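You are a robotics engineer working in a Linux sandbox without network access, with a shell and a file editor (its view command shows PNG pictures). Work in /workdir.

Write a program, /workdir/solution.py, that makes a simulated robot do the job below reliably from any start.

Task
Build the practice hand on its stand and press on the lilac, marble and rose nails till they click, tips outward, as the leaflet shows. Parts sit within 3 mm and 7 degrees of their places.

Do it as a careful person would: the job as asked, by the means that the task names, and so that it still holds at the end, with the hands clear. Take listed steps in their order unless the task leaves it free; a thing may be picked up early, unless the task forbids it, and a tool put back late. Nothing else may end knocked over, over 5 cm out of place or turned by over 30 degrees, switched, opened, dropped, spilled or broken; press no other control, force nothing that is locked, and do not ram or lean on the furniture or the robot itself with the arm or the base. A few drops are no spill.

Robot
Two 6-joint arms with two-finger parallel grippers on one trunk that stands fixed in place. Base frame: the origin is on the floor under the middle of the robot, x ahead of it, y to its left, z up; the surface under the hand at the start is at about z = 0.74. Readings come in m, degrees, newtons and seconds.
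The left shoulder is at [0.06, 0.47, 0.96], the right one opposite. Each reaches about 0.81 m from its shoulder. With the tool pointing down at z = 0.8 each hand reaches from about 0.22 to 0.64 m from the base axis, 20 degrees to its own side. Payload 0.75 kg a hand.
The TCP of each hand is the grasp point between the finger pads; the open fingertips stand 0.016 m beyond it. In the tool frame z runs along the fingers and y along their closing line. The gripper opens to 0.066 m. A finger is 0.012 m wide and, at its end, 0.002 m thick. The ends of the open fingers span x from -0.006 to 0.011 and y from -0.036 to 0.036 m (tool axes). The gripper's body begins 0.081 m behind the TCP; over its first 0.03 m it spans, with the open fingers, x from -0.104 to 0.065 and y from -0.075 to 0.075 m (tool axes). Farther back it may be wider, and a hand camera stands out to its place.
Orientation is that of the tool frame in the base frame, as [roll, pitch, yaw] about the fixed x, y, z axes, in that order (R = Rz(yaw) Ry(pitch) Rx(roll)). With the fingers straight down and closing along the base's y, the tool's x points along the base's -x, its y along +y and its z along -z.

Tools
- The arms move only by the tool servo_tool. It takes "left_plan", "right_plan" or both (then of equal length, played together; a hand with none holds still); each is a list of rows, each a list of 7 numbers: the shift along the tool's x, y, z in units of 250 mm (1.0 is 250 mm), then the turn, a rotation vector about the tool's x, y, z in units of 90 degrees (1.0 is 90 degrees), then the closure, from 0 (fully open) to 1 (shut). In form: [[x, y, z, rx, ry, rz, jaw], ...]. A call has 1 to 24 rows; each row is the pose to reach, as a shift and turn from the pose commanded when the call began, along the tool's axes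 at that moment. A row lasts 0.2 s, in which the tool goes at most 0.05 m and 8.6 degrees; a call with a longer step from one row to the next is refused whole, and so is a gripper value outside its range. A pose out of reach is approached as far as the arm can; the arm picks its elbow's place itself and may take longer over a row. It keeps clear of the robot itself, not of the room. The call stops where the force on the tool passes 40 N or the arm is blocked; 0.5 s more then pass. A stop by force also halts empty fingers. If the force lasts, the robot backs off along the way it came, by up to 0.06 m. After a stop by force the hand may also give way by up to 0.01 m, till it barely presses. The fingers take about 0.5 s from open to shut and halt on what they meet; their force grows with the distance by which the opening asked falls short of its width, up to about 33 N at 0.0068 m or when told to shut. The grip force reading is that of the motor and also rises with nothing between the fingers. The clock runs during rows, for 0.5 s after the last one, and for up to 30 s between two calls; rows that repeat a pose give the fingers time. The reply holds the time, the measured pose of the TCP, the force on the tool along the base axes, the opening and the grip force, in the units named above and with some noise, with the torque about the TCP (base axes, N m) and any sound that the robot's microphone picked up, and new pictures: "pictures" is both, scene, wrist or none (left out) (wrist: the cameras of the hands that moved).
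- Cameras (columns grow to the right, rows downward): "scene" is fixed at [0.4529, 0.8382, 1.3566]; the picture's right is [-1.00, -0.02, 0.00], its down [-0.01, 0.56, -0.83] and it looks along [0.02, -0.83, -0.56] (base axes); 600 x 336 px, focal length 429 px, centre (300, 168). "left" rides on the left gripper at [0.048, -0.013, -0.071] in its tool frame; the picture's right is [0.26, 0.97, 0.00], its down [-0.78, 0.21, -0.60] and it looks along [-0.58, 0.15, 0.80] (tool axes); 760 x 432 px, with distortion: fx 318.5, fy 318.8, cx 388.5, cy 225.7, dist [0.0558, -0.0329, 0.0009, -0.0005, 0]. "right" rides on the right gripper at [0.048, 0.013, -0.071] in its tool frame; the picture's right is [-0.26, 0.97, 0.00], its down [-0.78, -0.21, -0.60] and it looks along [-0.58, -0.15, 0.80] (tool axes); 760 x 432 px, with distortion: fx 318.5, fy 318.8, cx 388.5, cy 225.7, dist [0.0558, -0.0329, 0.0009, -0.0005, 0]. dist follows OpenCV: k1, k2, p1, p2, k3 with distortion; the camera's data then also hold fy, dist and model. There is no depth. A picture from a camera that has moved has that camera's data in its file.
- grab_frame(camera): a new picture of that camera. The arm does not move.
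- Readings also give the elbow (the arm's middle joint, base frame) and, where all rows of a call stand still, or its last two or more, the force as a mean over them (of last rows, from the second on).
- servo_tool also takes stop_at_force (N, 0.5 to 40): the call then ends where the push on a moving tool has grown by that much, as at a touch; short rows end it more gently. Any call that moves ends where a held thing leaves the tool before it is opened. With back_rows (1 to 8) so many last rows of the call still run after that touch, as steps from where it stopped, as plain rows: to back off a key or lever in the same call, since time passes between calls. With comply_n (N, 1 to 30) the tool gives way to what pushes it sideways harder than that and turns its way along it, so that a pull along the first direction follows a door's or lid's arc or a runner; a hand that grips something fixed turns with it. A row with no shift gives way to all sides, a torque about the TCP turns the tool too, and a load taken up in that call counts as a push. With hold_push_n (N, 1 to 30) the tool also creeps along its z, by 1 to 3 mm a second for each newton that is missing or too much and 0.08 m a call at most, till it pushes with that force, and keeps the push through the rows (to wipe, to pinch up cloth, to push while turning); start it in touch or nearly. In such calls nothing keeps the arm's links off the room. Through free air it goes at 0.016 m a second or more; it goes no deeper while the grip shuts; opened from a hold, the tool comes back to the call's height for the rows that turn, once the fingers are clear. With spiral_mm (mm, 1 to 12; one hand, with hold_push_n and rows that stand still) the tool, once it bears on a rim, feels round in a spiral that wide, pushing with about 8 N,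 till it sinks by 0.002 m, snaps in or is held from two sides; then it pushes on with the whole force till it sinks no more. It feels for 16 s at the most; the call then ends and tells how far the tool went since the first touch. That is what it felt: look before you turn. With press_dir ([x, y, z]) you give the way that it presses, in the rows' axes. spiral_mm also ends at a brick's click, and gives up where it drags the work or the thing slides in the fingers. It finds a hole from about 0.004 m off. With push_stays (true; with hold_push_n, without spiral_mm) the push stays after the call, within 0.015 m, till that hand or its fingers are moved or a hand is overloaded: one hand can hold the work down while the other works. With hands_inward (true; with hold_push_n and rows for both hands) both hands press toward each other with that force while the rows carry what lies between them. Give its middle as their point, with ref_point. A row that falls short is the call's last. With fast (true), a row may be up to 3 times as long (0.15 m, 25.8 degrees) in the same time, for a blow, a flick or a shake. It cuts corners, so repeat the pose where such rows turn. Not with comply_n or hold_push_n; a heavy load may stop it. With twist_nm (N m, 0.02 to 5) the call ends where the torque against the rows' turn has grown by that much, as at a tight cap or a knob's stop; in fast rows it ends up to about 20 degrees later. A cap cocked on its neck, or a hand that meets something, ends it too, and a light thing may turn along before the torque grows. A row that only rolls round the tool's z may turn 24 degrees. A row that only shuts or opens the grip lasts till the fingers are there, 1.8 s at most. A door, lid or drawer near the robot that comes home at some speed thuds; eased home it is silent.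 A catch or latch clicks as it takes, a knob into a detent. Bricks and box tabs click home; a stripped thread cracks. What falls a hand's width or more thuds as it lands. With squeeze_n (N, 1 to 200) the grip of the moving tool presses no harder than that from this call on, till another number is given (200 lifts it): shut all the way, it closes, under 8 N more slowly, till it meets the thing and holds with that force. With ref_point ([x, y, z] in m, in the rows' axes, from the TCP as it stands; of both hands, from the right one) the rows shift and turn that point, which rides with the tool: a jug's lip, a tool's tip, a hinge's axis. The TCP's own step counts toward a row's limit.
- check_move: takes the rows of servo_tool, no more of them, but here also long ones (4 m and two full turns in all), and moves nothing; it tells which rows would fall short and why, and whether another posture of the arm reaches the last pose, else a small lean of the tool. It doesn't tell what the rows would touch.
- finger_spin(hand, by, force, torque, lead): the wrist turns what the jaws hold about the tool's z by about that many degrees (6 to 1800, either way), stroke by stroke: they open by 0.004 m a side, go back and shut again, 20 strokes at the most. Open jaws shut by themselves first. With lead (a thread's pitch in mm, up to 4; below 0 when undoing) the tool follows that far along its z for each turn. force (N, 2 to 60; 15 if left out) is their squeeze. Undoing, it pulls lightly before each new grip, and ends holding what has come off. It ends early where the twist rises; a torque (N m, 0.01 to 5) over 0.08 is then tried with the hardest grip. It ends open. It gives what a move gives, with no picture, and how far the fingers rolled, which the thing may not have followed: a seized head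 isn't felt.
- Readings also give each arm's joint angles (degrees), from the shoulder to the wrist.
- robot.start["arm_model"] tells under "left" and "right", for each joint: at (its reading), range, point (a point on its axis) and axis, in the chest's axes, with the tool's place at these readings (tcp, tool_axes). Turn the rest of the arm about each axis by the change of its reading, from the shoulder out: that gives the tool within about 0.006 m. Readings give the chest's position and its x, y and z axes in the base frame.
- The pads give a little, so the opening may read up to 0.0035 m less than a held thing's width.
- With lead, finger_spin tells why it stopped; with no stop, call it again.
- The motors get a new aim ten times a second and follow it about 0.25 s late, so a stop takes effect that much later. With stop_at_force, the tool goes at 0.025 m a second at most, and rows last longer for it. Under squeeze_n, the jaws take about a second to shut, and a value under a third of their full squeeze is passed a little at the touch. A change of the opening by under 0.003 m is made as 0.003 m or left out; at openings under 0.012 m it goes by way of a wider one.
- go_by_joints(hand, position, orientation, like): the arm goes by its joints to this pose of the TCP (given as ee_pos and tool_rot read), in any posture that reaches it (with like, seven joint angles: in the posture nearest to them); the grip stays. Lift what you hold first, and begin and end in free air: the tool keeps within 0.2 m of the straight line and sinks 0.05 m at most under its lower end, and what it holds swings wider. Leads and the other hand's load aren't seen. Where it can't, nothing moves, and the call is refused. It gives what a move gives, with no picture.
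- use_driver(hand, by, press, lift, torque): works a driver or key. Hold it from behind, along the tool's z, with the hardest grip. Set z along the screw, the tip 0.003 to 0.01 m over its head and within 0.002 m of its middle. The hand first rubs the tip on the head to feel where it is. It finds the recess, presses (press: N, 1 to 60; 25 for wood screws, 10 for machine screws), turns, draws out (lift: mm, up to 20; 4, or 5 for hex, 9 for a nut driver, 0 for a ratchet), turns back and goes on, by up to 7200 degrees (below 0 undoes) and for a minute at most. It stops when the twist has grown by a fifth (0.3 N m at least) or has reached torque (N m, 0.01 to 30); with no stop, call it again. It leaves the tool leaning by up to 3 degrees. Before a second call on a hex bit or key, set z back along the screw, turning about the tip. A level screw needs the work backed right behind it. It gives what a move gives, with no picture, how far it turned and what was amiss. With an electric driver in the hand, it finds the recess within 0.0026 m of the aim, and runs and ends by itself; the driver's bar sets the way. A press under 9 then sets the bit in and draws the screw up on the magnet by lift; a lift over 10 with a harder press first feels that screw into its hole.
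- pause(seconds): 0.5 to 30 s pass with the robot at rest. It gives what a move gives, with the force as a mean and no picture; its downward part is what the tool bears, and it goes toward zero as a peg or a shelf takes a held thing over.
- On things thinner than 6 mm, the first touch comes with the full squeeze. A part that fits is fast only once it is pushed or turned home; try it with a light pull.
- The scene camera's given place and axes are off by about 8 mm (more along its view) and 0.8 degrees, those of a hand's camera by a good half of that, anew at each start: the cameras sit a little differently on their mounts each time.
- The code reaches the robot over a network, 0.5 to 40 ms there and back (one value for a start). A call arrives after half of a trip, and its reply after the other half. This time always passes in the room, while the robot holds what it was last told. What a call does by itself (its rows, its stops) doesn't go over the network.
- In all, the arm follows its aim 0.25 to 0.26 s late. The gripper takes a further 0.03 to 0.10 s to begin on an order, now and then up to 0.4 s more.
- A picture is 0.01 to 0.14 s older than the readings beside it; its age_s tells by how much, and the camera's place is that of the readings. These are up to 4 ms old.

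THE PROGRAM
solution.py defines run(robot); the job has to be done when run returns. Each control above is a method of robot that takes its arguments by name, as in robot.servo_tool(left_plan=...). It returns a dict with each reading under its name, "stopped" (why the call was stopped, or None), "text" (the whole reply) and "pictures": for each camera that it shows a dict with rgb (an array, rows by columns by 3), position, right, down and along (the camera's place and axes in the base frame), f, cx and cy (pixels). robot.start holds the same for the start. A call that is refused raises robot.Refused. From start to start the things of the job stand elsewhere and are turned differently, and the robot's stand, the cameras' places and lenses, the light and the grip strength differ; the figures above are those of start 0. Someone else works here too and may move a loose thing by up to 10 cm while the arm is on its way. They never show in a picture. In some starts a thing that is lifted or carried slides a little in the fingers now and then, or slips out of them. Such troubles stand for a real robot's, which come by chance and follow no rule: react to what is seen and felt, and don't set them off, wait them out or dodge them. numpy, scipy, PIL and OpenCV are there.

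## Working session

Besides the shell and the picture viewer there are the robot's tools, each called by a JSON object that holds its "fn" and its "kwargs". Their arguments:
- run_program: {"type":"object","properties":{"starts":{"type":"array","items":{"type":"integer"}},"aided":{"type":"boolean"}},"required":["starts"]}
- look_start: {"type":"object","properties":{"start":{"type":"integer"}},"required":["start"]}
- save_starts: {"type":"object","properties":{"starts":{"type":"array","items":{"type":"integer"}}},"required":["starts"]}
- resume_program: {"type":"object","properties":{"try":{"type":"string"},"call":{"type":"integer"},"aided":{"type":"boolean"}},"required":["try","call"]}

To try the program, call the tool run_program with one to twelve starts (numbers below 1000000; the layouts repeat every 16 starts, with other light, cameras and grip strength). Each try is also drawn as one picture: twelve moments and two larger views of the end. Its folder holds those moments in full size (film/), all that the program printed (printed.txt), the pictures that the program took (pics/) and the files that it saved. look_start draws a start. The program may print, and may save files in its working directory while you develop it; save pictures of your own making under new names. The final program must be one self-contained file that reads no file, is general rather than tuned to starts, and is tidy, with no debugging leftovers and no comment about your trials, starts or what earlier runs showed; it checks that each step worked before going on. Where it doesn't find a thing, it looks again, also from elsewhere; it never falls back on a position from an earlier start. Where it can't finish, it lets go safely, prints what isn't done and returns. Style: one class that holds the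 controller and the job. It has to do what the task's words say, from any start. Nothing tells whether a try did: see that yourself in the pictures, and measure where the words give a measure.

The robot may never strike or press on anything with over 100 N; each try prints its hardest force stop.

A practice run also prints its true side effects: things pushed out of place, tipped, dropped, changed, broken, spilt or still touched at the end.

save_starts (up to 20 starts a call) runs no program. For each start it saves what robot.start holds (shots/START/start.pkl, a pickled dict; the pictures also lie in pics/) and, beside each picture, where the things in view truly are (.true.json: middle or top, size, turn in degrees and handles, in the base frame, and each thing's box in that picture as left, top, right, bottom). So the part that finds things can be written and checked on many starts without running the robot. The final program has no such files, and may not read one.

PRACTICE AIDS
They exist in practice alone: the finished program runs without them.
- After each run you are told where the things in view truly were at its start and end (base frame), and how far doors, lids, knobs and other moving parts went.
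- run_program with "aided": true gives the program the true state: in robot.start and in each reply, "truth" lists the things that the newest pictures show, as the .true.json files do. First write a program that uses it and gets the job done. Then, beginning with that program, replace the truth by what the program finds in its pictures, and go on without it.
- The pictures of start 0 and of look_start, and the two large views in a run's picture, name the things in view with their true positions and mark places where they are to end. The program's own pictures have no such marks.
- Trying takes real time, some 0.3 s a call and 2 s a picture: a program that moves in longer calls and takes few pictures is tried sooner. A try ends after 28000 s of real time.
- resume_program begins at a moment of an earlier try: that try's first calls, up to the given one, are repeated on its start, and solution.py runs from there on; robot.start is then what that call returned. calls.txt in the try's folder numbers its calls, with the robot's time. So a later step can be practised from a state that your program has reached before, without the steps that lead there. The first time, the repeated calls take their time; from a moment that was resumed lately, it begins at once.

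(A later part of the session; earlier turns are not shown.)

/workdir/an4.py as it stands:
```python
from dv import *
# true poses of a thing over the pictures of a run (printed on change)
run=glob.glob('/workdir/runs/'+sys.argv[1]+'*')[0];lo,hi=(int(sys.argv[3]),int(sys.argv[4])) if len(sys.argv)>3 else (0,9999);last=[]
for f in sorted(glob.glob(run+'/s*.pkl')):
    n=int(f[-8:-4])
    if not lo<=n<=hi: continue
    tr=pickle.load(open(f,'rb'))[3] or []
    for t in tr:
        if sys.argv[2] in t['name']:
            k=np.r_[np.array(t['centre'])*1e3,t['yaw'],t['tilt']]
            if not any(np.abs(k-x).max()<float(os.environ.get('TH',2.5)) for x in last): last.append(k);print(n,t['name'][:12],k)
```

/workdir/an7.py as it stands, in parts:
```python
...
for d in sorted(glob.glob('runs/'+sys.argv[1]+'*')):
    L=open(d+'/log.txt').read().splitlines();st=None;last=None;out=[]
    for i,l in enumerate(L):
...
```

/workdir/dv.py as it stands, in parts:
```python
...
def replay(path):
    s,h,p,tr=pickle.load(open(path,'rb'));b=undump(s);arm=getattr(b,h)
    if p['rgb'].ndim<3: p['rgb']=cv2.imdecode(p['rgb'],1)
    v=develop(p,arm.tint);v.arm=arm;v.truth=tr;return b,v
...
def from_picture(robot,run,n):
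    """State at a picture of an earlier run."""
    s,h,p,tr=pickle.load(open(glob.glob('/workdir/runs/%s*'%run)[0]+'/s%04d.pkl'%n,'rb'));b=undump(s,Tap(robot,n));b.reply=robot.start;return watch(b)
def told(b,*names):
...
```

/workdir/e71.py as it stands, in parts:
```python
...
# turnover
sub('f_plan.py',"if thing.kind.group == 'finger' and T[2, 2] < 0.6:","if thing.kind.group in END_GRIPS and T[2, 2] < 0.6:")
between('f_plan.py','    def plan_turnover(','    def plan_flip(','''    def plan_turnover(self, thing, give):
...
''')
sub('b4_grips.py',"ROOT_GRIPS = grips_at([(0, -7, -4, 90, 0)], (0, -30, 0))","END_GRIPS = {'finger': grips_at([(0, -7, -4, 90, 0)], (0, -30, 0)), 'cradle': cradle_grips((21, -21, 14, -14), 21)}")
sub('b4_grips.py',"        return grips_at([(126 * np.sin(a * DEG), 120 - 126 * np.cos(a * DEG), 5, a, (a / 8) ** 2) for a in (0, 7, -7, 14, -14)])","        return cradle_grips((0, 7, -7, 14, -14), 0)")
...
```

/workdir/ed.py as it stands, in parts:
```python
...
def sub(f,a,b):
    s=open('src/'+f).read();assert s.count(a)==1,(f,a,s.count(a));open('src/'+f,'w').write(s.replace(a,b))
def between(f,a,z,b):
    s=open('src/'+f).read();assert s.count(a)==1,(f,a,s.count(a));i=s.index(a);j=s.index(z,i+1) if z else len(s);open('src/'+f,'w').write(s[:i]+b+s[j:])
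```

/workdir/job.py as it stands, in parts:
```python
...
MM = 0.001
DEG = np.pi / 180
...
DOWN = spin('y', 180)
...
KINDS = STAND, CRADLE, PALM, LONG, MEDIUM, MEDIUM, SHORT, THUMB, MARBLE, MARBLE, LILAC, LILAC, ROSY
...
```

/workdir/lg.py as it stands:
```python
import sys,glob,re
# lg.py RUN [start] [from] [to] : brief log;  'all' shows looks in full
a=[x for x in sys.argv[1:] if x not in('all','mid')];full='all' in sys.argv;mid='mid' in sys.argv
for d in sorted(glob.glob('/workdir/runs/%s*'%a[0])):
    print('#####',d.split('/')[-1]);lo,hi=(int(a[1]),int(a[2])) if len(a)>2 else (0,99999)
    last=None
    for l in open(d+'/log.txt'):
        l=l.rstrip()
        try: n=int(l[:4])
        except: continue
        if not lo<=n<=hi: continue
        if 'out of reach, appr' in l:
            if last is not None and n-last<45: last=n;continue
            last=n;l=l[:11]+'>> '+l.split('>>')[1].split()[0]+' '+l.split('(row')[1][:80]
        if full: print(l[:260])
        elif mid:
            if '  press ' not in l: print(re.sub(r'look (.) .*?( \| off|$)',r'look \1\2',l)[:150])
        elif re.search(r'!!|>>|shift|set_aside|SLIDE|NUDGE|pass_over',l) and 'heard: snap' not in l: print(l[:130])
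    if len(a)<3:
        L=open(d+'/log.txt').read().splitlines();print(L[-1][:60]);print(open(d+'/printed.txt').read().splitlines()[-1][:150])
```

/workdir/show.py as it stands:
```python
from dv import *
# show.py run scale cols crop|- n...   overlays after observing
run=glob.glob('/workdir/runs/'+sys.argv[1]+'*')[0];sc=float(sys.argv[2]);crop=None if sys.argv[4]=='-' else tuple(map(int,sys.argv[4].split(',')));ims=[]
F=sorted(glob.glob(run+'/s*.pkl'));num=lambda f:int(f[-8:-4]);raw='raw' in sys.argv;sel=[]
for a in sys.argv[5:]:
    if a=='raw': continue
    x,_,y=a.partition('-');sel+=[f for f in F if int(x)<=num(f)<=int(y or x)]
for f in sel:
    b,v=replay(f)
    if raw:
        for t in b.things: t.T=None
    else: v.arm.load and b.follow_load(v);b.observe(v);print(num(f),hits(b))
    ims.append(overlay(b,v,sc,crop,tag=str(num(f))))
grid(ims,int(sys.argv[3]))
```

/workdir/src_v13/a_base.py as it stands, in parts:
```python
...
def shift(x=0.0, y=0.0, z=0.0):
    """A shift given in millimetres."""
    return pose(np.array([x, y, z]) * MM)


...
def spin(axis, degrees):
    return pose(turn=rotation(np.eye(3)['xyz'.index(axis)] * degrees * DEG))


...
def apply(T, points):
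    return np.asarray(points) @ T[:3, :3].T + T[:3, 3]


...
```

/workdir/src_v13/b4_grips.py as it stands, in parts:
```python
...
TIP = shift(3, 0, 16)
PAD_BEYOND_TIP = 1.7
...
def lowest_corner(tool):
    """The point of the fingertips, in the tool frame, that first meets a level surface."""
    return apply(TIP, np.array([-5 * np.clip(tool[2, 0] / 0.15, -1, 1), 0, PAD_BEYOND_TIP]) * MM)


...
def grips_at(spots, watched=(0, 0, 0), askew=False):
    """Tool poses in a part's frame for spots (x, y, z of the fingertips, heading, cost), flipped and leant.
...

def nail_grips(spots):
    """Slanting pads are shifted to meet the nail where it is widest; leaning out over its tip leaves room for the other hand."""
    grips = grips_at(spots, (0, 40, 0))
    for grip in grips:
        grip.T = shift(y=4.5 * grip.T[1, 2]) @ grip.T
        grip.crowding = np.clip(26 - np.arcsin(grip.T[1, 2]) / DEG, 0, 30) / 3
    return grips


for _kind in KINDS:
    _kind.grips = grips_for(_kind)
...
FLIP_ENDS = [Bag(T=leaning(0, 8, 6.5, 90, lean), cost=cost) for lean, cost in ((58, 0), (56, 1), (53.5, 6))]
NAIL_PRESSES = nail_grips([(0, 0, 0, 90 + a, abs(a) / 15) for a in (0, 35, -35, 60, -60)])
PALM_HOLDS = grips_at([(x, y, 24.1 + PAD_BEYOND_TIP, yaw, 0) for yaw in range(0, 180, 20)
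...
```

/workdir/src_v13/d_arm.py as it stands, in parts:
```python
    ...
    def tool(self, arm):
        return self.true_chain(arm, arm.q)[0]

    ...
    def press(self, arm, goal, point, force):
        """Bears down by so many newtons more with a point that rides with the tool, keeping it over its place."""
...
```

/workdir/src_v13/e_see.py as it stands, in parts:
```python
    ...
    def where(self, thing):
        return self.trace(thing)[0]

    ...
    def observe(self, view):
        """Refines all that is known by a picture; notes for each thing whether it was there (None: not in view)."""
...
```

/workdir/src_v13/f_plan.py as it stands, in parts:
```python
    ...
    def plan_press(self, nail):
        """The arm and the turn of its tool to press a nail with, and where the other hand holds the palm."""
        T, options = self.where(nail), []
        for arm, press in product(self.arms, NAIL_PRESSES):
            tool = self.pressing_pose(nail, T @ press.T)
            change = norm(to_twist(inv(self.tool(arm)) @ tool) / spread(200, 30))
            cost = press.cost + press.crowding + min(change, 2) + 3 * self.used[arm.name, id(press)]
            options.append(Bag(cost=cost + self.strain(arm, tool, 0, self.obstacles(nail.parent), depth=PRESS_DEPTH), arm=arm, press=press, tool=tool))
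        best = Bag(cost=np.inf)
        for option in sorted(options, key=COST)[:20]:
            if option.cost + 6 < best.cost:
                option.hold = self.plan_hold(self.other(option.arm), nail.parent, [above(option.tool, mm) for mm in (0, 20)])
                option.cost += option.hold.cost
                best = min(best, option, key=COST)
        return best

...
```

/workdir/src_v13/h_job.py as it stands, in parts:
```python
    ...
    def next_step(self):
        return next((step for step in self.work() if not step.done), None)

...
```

View /workdir/v/a.png

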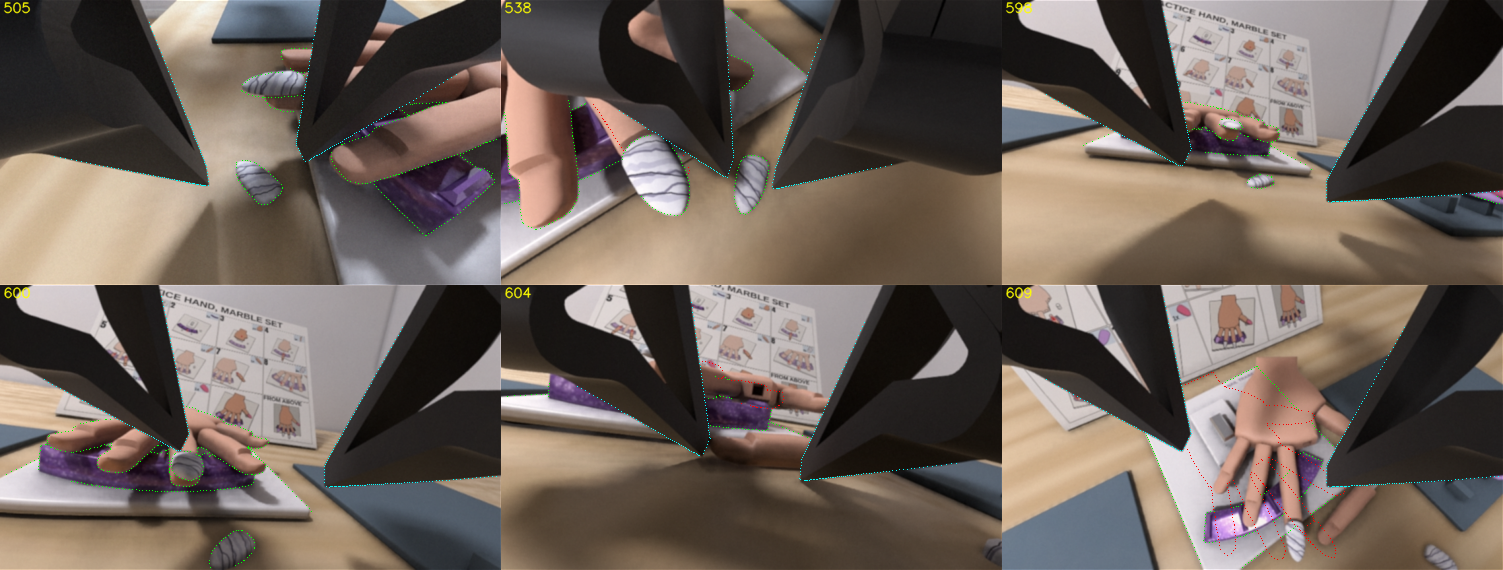

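```bash
cd /workdir; python3 an9.py 092_start1[578][268] 2>&1 | grep -v "^158" | cut -c1-150;  python3 an9.py 092_start204 | cut -c1-150; python3 an9.py 092_start150 | cut -c1-150; python3 lg.py 092_start172 | cut -c1-150;  python3 lg.py 092_start172 425 560 mid | cut -c1-150 | head -50
```

```text
156 448 middle l z [-13.4 -19.2] n5 F23 slide [ 2.8 -0.2] max 2.8 twist 0.6 yaw [-2.0] -> [-3.0] 
156 520 ring n r z [31.4 18.3] n3 F18 slide [-1.2 -0.1] max 1.2 twist 1.0 yaw [2.0] -> [4.0] 
156 584 index  l z [-25.8  14.8] n7 F36 slide [ 0.7 -0.3] max 1.0 twist -0.4 yaw [-1.0] -> [-5.0] 
156 628 index  l z [-27.3  15.6] n3 F12 slide [ 0.7 -0.4] max 0.8 twist -0.2 yaw [-5.0] -> [] 
156 700 little r z [17.3 24.8] n5 F24 slide [-0.3 -2. ] max 2.1 twist 0.3 yaw [-1.0] -> [1.0] 
156 765 thumb  l z [ 0.4 29.7] n4 F19 slide [-0.4 -0.6] max 1.4 twist -0.1 yaw [-1.0] -> [] 
172 410 middle r z [ 13.1 -19.2] n6 F27 slide [-2.   0.6] max 2.1 twist -0.3 yaw [0.0] -> [0.0] 
172 498 ring n r z [25.8 14.7] n7 F33 slide [-2.9 -3.4] max 4.5 twist 0.5 yaw [0.0] -> [] STOP
188 486 middle r z [ 13.2 -19. ] n9 F35 slide [-1.  -0.2] max 1.4 twist 0.1 yaw [0.0] -> [2.0] STOP
188 573 ring n r z [26.2 14.7] n6 F29 slide [-2.  -0.3] max 2.1 twist 0.8 yaw [0.0] -> [-1.0] STOP
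188 612 ring n r z [31.5 18.4] n6 F36 slide [-2.2 -1.8] max 2.8 twist 0.4 yaw [-2.0] -> [8.0] 
188 691 ring n r z [31.7 18. ] n5 F32 slide [-2.6 -1.8] max 3.2 twist 1.1 yaw [-5.0] -> [-2.0] 
188 768 index  l z [-26.9  15.1] n4 F18 slide [ 1.2 -0.6] max 1.7 twist -1.0 yaw [0.0] -> [] 
188 849 little r z [17.3 24.7] n3 F11 slide [-14.1  -3.7] max 14.5 twist 1.3 yaw [-1.0] -> [] 
188 1318 little r z [21.3 29.5] n4 F26 slide [-1.1 -0.8] max 1.4 twist 0.8 yaw [0.0] -> [4.0] 
188 1605 thumb  l z [ 0.5 30. ] n5 F19 slide [ 0.5 -0.4] max 1.1 twist -0.4 yaw [-1.0] -> [-1.0] 
204 464 middle r z [ 19.7 -11.8] n8 F38 slide [-1.2  0. ] max 1.4 twist 0.4 yaw [0.0] -> [6.0] 
204 506 middle r z [ 12.3 -20.7] n6 F26 slide [-0.9  0.6] max 1.0 twist 0.2 yaw [6.0] -> [6.0] 
204 780 ring n r z [26.  14.9] n4 F18 slide [-18.3   1.9] max 18.4 twist 1.1 yaw [2.0] -> [178.0] 
204 1086 ring n r z [25.9 15.9] n3 F11 slide [-7.8  0.3] max 7.8 twist 1.1 yaw [4.0] -> [] 
150 452 middle r z [-0.5 22.5] n8 F38 slide [-1.1 -0.3] max 1.2 twist -0.2 yaw [0.0] -> [] 
150 551 middle l z [-0.  23.1] n6 F26 slide [-1.2 -1.2] max 1.7 twist 0.5 yaw [2.0] -> [4.0] 
150 623 ring n l z [ 0.2 30.1] n6 F26 slide [-2.  -1.2] max 2.3 twist 0.9 yaw [0.0] -> [3.0] 
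150 686 index  r z [ 0.3 30.4] n5 F26 slide [ 0.3 -0.1] max 0.7 twist -0.4 yaw [0.0] -> [] 
150 1027 little l z [-0.6 30.2] n4 F8 slide [-0.7 -0.6] max 2.3 twist 0.3 yaw [0.0] -> [0.0] 
150 1130 little l z [-0.3 29.1] n6 F25 slide [ 0.5 -0.7] max 0.9 twist 0.2 yaw [0.0] -> [1.0] STOP
150 1198 thumb  r z [ 0.  23.2] n7 F31 slide [-1.2 -1.8] max 2.2 twist 0.2 yaw [] -> [-1.0] 
##### 092_start172
  30   90s shift [-150.   20.    0.]
  33   99s   !! in grasp the stand is not where it was
  35  108s shift [-60. -10.   0.]
  99  225s shift [0. 0. 0.]
 504 1140s    >> stopped in row 5 (right hand): the force on the tool passed its limit at 40 N (the readings are from after the st
 504 1140s   !! in press the right hand was stopped
 611 1378s   look l  
Not done: ring nail, index nail, little nail, thumb nail
##### 092_start172
 426  990s   look r
 428  993s   look r
 439 1002s   width 13.6 [ 0.1  0.1 -0.6 -1.3  0.1 -0.1]
 439 1002s present
 441 1005s   look r
 444 1012s   look r | off [ 0.6 -2.1 24.2 -0.2 -0.   0.1]
 446 1016s   look r | off [ 1.4 -2.8 10.7  0.1 -0.5  0.1]
 453 1031s   aligned  | off [ 0.5 -1.2  6.1 -1.1  0.4 -0.3]
 454 1033s   look r | off [ 0.7 -1.3  6.2 -1.4  0.4 -0.3]
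 458 1038s   aligned  | off [ 0.4 -2.   6.2  0.8 -0.3  0.2]
 459 1040s   look r | off [ 0.2 -2.2  6.4  0.5 -0.3  0.2]
 459 1040s   aligned  | off [ 0.2 -2.2  6.4  0.5 -0.3  0.2]
 460 1041s   look r | off [ 0.2 -2.3  6.7  0.4 -0.3  0.2]
 460 1041s   aligned  | off [ 0.2 -2.3  6.7  0.4 -0.3  0.2]
 461 1043s   look r | off [ 0.3 -2.4  7.   0.1 -0.3  0.3]
 462 1045s   aligned  | off [ 0.3 -1.5  6.1  1.3 -1.  -0.5]
 463 1047s   look r | off [ 0.2 -1.6  6.3  1.2 -1.  -0.5]
 463 1047s let_go
 469 1053s   look r | off [ 0.6 -1.1  1.6  0.1 -0.  -0.8]
 469 1053s press_on
 474 1066s   look r | off [ 0.7 -0.8  1.5  0.1 -0.  -0.7]
 474 1066s hold_palm
 477 1072s   look l | off [ 0.7 -0.6  1.5  0.1 -0.  -0.8]
 490 1098s   look r | off [ 0.7 -0.5  1.5  0.1 -0.  -0.8]
 504 1140s    >> stopped in row 5 (right hand): the force on the tool passed its limit at 40 N (the readings are from after the stop); the commanded p
 504 1140s   !! in press the right hand was stopped
 504 1140s recover
 507 1146s review
 513 1155s   look r | off [ 0.6 -0.5  1.5  0.1 -0.  -0.8]
 513 1155s == ring nail failures 1
 515 1159s   look r
 517 1164s   look r
 520 1171s   look r
 522 1175s   look r
 526 1183s   look l
 529 1191s   look r
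 533 1199s   look l
 537 1208s   look r
 540 1216s   look l
 543 1223s   look r
 545 1227s   look r
 547 1232s   look r
 550 1238s   look l
 552 1241s   look l
 554 1245s   look l
 557 1251s   look r
 559 1253s   look r
```

```bash
cd /workdir; python3 lg.py 092_start172 490 504 all | cut -c1-150; python3 lg.py 092_start204 770 790 all | grep -v "look r st" | cut -c1-150;  python3 lg.py 092_start188 843 853 all | cut -c1-120;  python3 lg.py 092_start204 458 473 all | cut -c1-120; python3 show.py 092_start172 1 2 - 477 490 513 515
```

```text
##### 092_start172
 490 1098s   look r stan:0.87/0.3 crad:0.61/0.2 palm:0.78/0.3 long:0.81/0.6 marb:0.80/1.0 medi:0.85/0.3 medi:0.80/0.6 shor:0.82/0.4  | off [ 0.7 -0.5 
 498 1120s   press r [ 0.4 -1.  -2.1] [-2.2 -1.5  3.2]
 499 1123s   press r [ 0.7 -0.8 -3. ] [4.8 2.5 8.3]
 500 1126s   press r [ 0.1 -2.6 -5.2] [ 0.1  1.5 14.1]
 501 1129s   press r [ 0.3 -2.9 -5.5] [-5.7 -1.3 20.2]
 502 1133s   press r [ 0.8 -2.9 -6.1] [-3.5  0.9 29.6]
 503 1136s   press r [ 0.9 -3.1 -6.3] [-9.2 -2.4 32.6]
 504 1140s    >> stopped in row 5 (right hand): the force on the tool passed its limit at 40 N (the readings are from after the stop); the commanded p
 504 1140s   !! in press the right hand was stopped
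 504 1140s recover
##### 092_start204
 770 1692s   press l [-1.5  1.   0.6] [ 1.3 -2.1  6.3]
 771 1695s   press l [-1.3  0.9  0.4] [ 1.2 -2.9 16.5]
 772 1698s   press l [-1.2  0.9  0.4] [-3.6  5.4 22.8]
 773 1700s   press l [-1.3  0.8  0.1] [-3.   7.2 25.7]
 780 1716s   press r [ 0.2 -0.1 -2.2] [0.4 0.3 4. ]
 781 1719s   press r [ 0.4 -0.2 -3.6] [-2.6  1.2 10.4]
 782 1723s   press r [ 0.2 -2.3 -4.4] [-1.5  0.9 18.3]
 783 1726s   press r [ -5.2 -17.4 -35.4] [4.6 3.6 9.1]
 783 1726s   !! in press_on the right hand finds nothing to press on
 783 1726s recover
 787 1735s review
##### 092_start188
 849 1941s   press r [ 0.3 -0.6 -2. ] [ 1.  -0.6  4. ]
 850 1944s   press r [ 0.9 -1.9 -2.6] [-1.8 -0.1 11.4]
 851 1948s   press r [ -1.8 -14.9 -27.8] [-2.7 -1.7  0.8]
 851 1948s   !! in press_on the right hand finds nothing to press on
 851 1948s recover
##### 092_start204
 460 1073s   look r stan:0.83/0.3 crad:0.67/0.2 marb:0.70/0.3 medi:0.85/0.6 thum:0.81/0.5  | off [ 0.1 -1.9  1.7 -0.1 -0
 464 1085s   press r [ 0.5 -0.9 -2.2] [-5.6 -4.2  3.7]
 465 1088s   press r [ 0.2 -1.9 -2.1] [-6.3 -5.3  4.7]
 466 1091s   press r [ 0.6 -1.4 -3.1] [-6.1 -5.  11. ]
 467 1094s   press r [ 0.5 -1.5 -4.1] [-4.3 -3.5 16.5]
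 468 1097s   press r [ 0.6 -1.9 -5.2] [-0.6  0.3 23.5]
 469 1101s   press r [ 0.8 -1.2 -5.8] [ 0.9  1.9 32.4]
 470 1104s   press r [ 0.6 -2.3 -5.9] [ 0.7  1.4 33.5]
 471 1108s   press r [ 0.6 -2.1 -6.1] [-1.2 -1.5 37.8]
477 stan:0.82/0.5 crad:0.40/0.2 palm:0.83/0.7 long:0.79/0.7 marb:0.83/0.6 medi:0.87/0.1 medi:0.87/0.4 shor:0.83/0.2 thum:0.86/0.7
490 stan:0.87/0.3 crad:0.61/0.2 palm:0.78/0.3 long:0.81/0.6 marb:0.80/1.0 medi:0.85/0.3 medi:0.80/0.6 shor:0.82/0.4
513 stan:0.74/0.6 crad:0.58/0.5 palm:0.80/0.6 long:0.81/0.6 marb:0.81/0.8 medi:0.87/0.7 medi:0.67/0.7 marb:0.00/0.8 shor:0.86/0.6 thum:0.86/0.6
515 stan:0.80/0.3 crad:0.68/0.6 palm:0.76/0.1 long:0.83/0.6 marb:0.84/0.8 medi:0.87/0.6 medi:0.77/0.8 shor:0.82/0.7 thum:0.86/0.3 lila:0.88/1.0 rose:0.88/1.0
```

View /workdir/v/a.png

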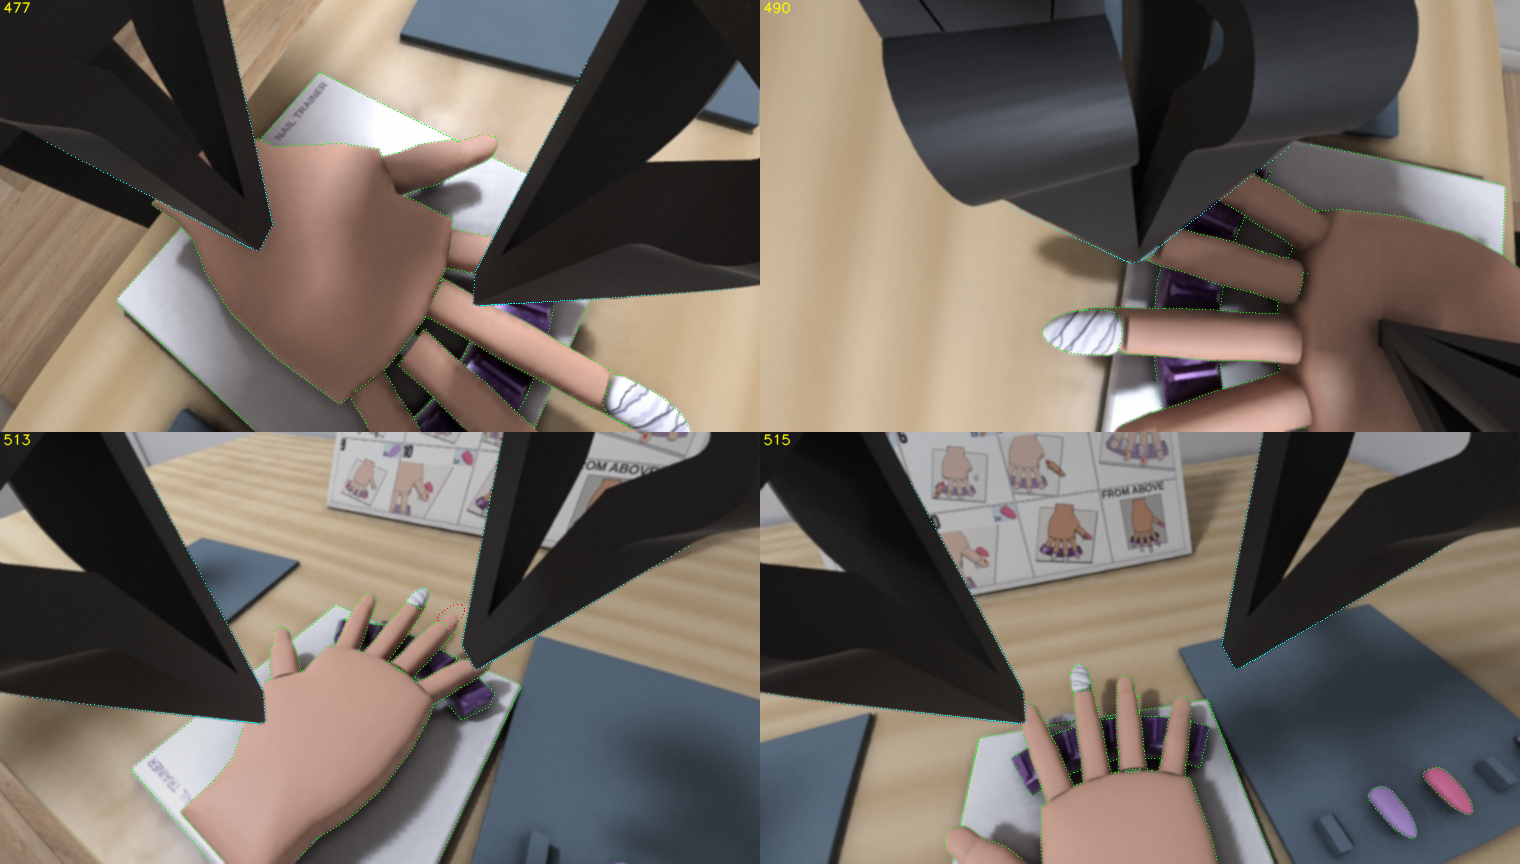

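```bash
cd /workdir; python3 - <<'P'
from ed import *
sub('b4_grips.py',"""    return apply(TIP, np.array([-5 * np.clip(tool[2, 0] / 0.15, -1, 1), 0, PAD_BEYOND_TIP]) * MM)""",
"""    return apply(TIP, np.r_[np.clip(tool[2, :2] / 0.15, -1, 1) * (-5, -1), PAD_BEYOND_TIP] * MM)""")
between('b4_grips.py',"def nail_grips(spots):","for _kind in KINDS",'''def crowding(tool):
    """A tool that leans out over a nail's tip leaves more room for the other hand."""
    return np.clip(26 - np.arcsin(tool[1, 2]) / DEG, 0, 30) / 3


def nail_grips(spots):
    """Slanting pads are shifted to meet the nail where it is widest."""
    grips = grips_at(spots, (0, 40, 0))
    for grip in grips:
        grip.T = shift(y=4.5 * grip.T[1, 2]) @ grip.T
        grip.crowding = crowding(grip.T)
    return grips


def nail_presses():
    """Turns of the tool at which the long edge of shut jaws lies level across a nail; a corner would slide off its arch."""
    turns = [(spin('z', yaw) @ spin('x', roll) @ spin('z', flip) @ DOWN, (yaw / 30) ** 2 + (roll / 20) ** 2)
             for yaw, roll, flip in product((0, 25, -25, 45, -45), range(-48, 49, 8), (0, 180))]
    return [Bag(T=T, cost=cost + crowding(T)) for T, cost in turns]


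''')
sub('b4_grips.py',"NAIL_PRESSES = nail_grips([(0, 0, 0, 90 + a, abs(a) / 15) for a in (0, 35, -35, 60, -60)])","NAIL_PRESSES = nail_presses()")
sub('f_plan.py',"cost = press.cost + press.crowding + min(change, 2)","cost = press.cost + min(change, 2)")
P
./build.sh; cat > t2.py <<'P'
from dv import *
for run in sys.argv[1:]:
  for d in sorted(glob.glob('runs/'+run+'*')):
    L=open(d+'/log.txt').read().splitlines();seen=set();o=d[-3:]
    for i,l in enumerate(L):
        if l.endswith('press_on'):
            n=int(next(x for x in L[i::-1] if ' look ' in x)[:4]);b,v=replay(d+'/s%04d.pkl'%n);b.observe(v);st=b.next_step()
            if st.name in seen: continue
            seen.add(st.name);t0=time.time();p=b.plan_press(st.thing)
            if np.isinf(p.cost): o+=' | %s INF'%st.name[:3];continue
            N=b.where(st.thing)[:3,:3];z=N.T@p.tool[:3,2];x=N.T@p.tool[:3,0]
            o+=' | %s %s %.0f(h%.0f) z%.0f,%.0f %.0fs'%(st.name[:3],p.arm.name[0],p.cost,p.hold.cost,*np.degrees(np.arcsin(z[:2])),time.time()-t0)
    print(o,flush=True)
P
(python3 t2.py 092_start15 092_start188 > o1.txt &  python3 t2.py 092_start16 088_start13[2-7] 088_start14[16] > o2.txt; wait); cat o1.txt o2.txt
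```

```text
150 | mid r 8(h4) z0,24 3s | rin l 10(h6) z-0,24 2s | ind r 9(h5) z0,24 2s | lit l 11(h7) z0,24 2s | thu r 10(h6) z0,24 1s
156 | mid l 22(h6) z-17,-17 23s | rin r 22(h7) z11,-11 38s | ind l 15(h3) z-27,27 1s | lit r 11(h4) z13,29 1s | thu l 10(h6) z0,24 3s
158 | mid r 8(h4) z-0,24 2s | rin r 10(h5) z0,32 3s | ind r 9(h5) z-0,24 2s | lit l 11(h6) z-0,32 2s | thu r 9(h5) z0,24 2s
159 | mid r 8(h3) z-13,29 3s | rin l 13(h9) z-0,24 3s | ind r 9(h5) z0,24 2s | lit l 13(h8) z0,32 5s | thu r 10(h6) z0,24 2s
188 | mid r 22(h7) z11,-11 33s | rin r 15(h2) z27,27 1s | ind l 12(h2) z-27,27 1s | lit r 9(h3) z13,29 1s | thu l 9(h5) z0,24 3s
160 | mid r 8(h4) z0,24 3s | rin r 8(h3) z-13,29 3s | ind r 9(h5) z0,24 2s | lit l 11(h7) z-0,32 3s | thu r 10(h5) z0,24 2s
161 | mid r 9(h4) z-0,32 2s | rin l 11(h7) z0,24 2s | ind r 10(h5) z-0,24 2s | lit l 12(h7) z0,32 3s | thu r 9(h5) z-0,24 1s
162 | mid r 9(h3) z-13,29 2s | rin l 15(h10) z0,32 4s | ind r 8(h4) z-0,32 2s | lit l 16(h11) z0,24 4s | thu r 10(h5) z-0,24 2s
163 | mid r 8(h3) z0,24 2s
132 | mid r 9(h3) z-13,29 2s | rin l 16(h12) z0,24 4s | ind r 8(h4) z-0,32 2s | lit l 16(h12) z0,24 3s | thu r 9(h4) z-0,32 2s
133 | mid r 8(h4) z-0,24 3s | rin r 9(h4) z-13,29 3s | ind r 9(h5) z-0,24 2s | lit l 12(h7) z-0,32 3s | thu r 10(h5) z-0,24 2s
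134 | mid r 8(h4) z0,24 2s | rin l 10(h6) z0,24 2s | ind r 9(h5) z0,24 2s | lit l 11(h6) z0,32 2s | thu r 10(h6) z0,24 2s
135 | mid r 8(h4) z-0,24 3s | rin r 10(h4) z-13,29 4s | ind r 8(h4) z-0,24 3s | lit l 12(h7) z-0,32 5s | thu r 10(h5) z0,24 3s
136 | mid r 8(h4) z-0,24 1s | rin r 10(h4) z-13,29 2s | ind r 9(h5) z0,24 2s | lit l 12(h7) z-0,32 3s | thu r 10(h6) z-0,24 2s
137 | mid r 8(h4) z-0,24 3s | rin l 10(h6) z0,24 2s | ind r 9(h5) z0,24 2s | lit l 11(h6) z-0,32 2s | thu r 9(h5) z0,24 1s
141 | mid r 9(h4) z0,24 2s | rin l 10(h6) z-0,24 2s | ind r 9(h4) z0,24 2s | lit l 11(h7) z0,24 2s | thu r 9(h5) z-0,24 2s
146 | mid r 9(h3) z-13,29 2s | rin l 15(h11) z-0,32 3s | ind r 9(h4) z-0,32 2s | lit l 16(h11) z-0,24 5s | thu r 10(h5) z0,24 2s
```

```bash
cd /workdir; python3 lg.py 092_start204 520 1200 mid | grep -v "look\|recover\|review\|aligned\|hold_palm\|present\|== ring" | cut -c1-130; python3 an4.py 092_start204 marble 560 1200 | grep -v " 780\. " | cut -c1-100
```

```text
##### 092_start204
 533 1254s   width 13.6 [ 0.  -0.3  0.1  0.1 -0.   0. ]
 547 1282s let_go
 556 1295s   !! in install the ring nail does not sit in its place
 589 1366s   !! in fetch the marble nail could not be gripped as it lay
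 623 1429s   !! in fetch the marble nail could not be gripped as it lay
 637 1457s grasp marble nail right cost 44 lean 23 at [504.5 -32.7 741.3] relay
 653 1476s   width 13.2 [ 0.   2.2 -1.4  0.   0.  -0. ]
 653 1477s put_down [ 482.1 -149.2  746.3]
 658 1487s let_go
 675 1523s grasp marble nail right cost 35 lean 44 at [ 489.5 -154.5  749.2] relay
 691 1545s   width 13.299999999999999 [-0.1  2.1  0.4 -1.1  0.   0.1]
 691 1546s put_down [ 486.  -244.   752.5]
 697 1561s let_go
 716 1597s grasp marble nail right cost 12 lean 0 at [ 482.8 -259.9  745.1]
 734 1620s   width 13.6 [ 0.1 -0.5 -1.5  0.1 -0.   0. ]
 751 1659s let_go
 757 1667s press_on
 783 1726s   !! in press_on the right hand finds nothing to press on
 806 1770s grasp marble nail right cost 13 lean 8 at [488.4 -81.  743.1]
 826 1795s   width 13.4 [-0.   0.4 -0.6  0.1  0.   0. ]
 844 1831s let_go
 853 1842s   !! in install the ring nail does not sit in its place
 869 1884s grasp marble nail right cost 25 lean 17 at [495.6 -68.  744.3] relay
 892 1913s   width 12.6 [ 0.1  2.2  2.1 -0.7  0.   0. ]
 892 1914s put_down [ 502.  -204.   746.4]
 897 1923s let_go
 915 1955s grasp marble nail right cost 36 lean 44 at [ 500.  -197.   749.4] relay
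 931 1978s   width 13.4 [-0.2  2.   0.3 -0.9 -0.   0.1]
 931 1978s put_down [ 502.  -244.   752.5]
 939 1994s let_go
 958 2026s grasp marble nail right cost 15 lean 8 at [ 500.8 -254.4  745. ]
 979 2052s   !! in grasp the jaws did not close on the marble nail as they should
1008 2100s   !! in fetch the marble nail could not be gripped as it lay
1021 2125s grasp marble nail right cost 16 lean 9 at [ 530.4 -258.   746.7]
1040 2146s   width 13.4 [ 0.  -1.1 -0.7 -0.3  0.   0. ]
1054 2178s let_go
1060 2185s press_on
1088 2256s   !! in press_on the right hand finds nothing to press on
1116 2311s grasp marble nail right cost 23 lean 3 at [ 495.1 -102.1  740.1]
1118 2316s   !! in grasp the marble nail is not where it was
1133 2344s grasp marble nail right cost 27 lean 4 at [ 495.7 -101.6  740.2]
1135 2350s   !! in grasp the marble nail is not where it was
1150 2378s grasp marble nail right cost 27 lean 5 at [ 495.6 -101.6  740.1] relay
1152 2384s   !! in grasp the marble nail is not where it was
1167 2412s grasp marble nail right cost 29 lean 12 at [ 495.6 -101.7  740.3]
1192 2438s   !! in grasp the jaws did not close on the marble nail as they should
560 marble nail [ 494.  -20.  742. -174.  174.]
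593 marble nail [ 495.  -23.  742. -176.  174.]
627 marble nail [ 508.  -33.  742. -173.  174.]
667 marble nail [ 491. -155.  748. -150.  174.]
706 marble nail [ 486. -260.  748.   -1.    0.]
736 marble nail [ 483. -260.  762.    1.    0.]
738 marble nail [475. -58. 803.  80.   1.]
740 marble nail [477. -55. 790.  80.   1.]
746 marble nail [475. -56. 786.  79.   1.]
757 marble nail [475. -57. 782.  79.   0.]
794 marble nail [492. -81. 742. -30. 174.]
828 marble nail [492. -81. 757. -29. 172.]
832 marble nail [ 478.  -59.  805. -103.  173.]
834 marble nail [ 478.  -62.  784. -104.  172.]
850 marble nail [499. -69. 742. 157. 174.]
905 marble nail [ 503. -199.  748. -163.  174.]
948 marble nail [ 504. -254.  748.    3.    0.]
1012 marble nail [ 535. -257.  748.   -2.    0.]
1042 marble nail [ 534. -257.  763.   -1.    5.]
1044 marble nail [479. -59. 803.  79.   6.]
1046 marble nail [479. -57. 788.  79.   6.]
1052 marble nail [477. -58. 784.  79.   7.]
1060 marble nail [479. -56. 782.  84.   0.]
1098 marble nail [ 500. -101.  742.   30.    0.]
```

```bash
cd /workdir; python3 lg.py 092_start204 536 556 mid | cut -c1-130;python3 lg.py 092_start204 1098 1135 all | grep look | sed 's/stan.*\(marb[^ ]*\) *$/\1/' | cut -c1-150; python3 show.py 092_start204 0.66 3 - 799 801 803 1116 1118 1135
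```

```text
##### 092_start204
 538 1268s   look r | off [-0.4 -3.6 21.6 -0.  -0.   0. ]
 540 1270s   look r | off [-0.4 -3.5 13.3 -0.7 -0.   0.1]
 546 1280s   aligned  | off [ 0.2 -0.6  5.7  0.2 -0.2 -0.2]
 547 1282s   look r | off [ 0.3 -0.6  5.9 -0.1 -0.3 -0.1]
 547 1282s let_go
 553 1289s   look r | off [ 0.3 -0.6  1.5  0.  -0.  -0.1]
 553 1289s review
 556 1295s   look r | off [ 0.3 -0.6  1.5  0.  -0.  -0.1]
 556 1295s   !! in install the ring nail does not sit in its place
 556 1295s recover
 556 1295s review
1098 2277s   look r stan:0.84/0.5 crad:0.68/0.6 palm:0.78/0.5 long:0.85/0.7 marb:0.85/0.8 medi:0.87/0.7 medi:0.78/0.7 marb:0.00/1.0 shor:0.87/0.6 thum
1100 2280s   look r stan:0.85/0.3 crad:0.61/0.6 palm:0.77/0.1 long:0.80/0.7 marb:0.84/0.8 medi:0.87/0.6 medi:0.79/0.8 shor:0.87/0.7 marb:0.58/1.0 lila
1102 2284s   look r marb:0.61/1.0
1104 2288s   look r stan:0.82/0.1 crad:0.41/0.3 palm:0.87/0.1 long:0.72/0.3 marb:0.73/0.9 medi:0.87/0.2 medi:0.83/0.3
1106 2293s   look r stan:0.86/0.2 crad:0.60/0.5 long:0.79/0.6 medi:0.87/0.6 medi:0.80/0.8 shor:0.76/0.7 marb:0.66/1.0 lila:0.84/0.8 lila:0.86/0.7 rose
1108 2296s   look r marb:0.61/1.0
1110 2299s   look r marb:0.45/1.0
1113 2304s   look r marb:0.51/1.0
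1118 2316s   look r stan:0.55/0.1 crad:0.36/0.3 palm:0.77/0.1 long:0.61/0.4 marb:0.55/0.9 medi:0.76/0.5 medi:0.79/0.6 shor:0.83/0.5 thum:0.79/0.5 lila
1121 2322s   look r stan:0.83/0.5 crad:0.63/0.6 palm:0.79/0.5 long:0.78/0.7 marb:0.86/0.8 medi:0.88/0.7 medi:0.85/0.7 shor:0.87/0.6 thum:0.85/0.7
1123 2326s   look r marb:0.65/1.0
1125 2329s   look r marb:0.60/1.0
1127 2333s   look r marb:0.46/1.0
1130 2337s   look r marb:0.52/1.0
1135 2350s   look r stan:0.58/0.2 crad:0.34/0.3 palm:0.74/0.1 long:0.63/0.4 marb:0.55/0.9 medi:0.78/0.6 medi:0.80/0.6 shor:0.84/0.5 thum:0.78/0.6 lila
803 stan:0.82/0.2 crad:0.67/0.2 palm:0.82/0.2 long:0.87/0.3 medi:0.82/0.7 shor:0.85/0.7 marb:0.67/1.0
1116 crad:0.38/0.3 marb:0.40/0.9 medi:0.61/0.2 medi:0.85/0.1
1118 stan:0.55/0.1 crad:0.36/0.3 palm:0.77/0.1 long:0.61/0.4 marb:0.55/0.9 medi:0.76/0.5 medi:0.79/0.6 shor:0.83/0.5 thum:0.79/0.5 lila:0.87/0.4
1135 stan:0.58/0.2 crad:0.34/0.3 palm:0.74/0.1 long:0.63/0.4 marb:0.55/0.9 medi:0.78/0.6 medi:0.80/0.6 shor:0.84/0.5 thum:0.78/0.6 lila:0.86/0.4
```

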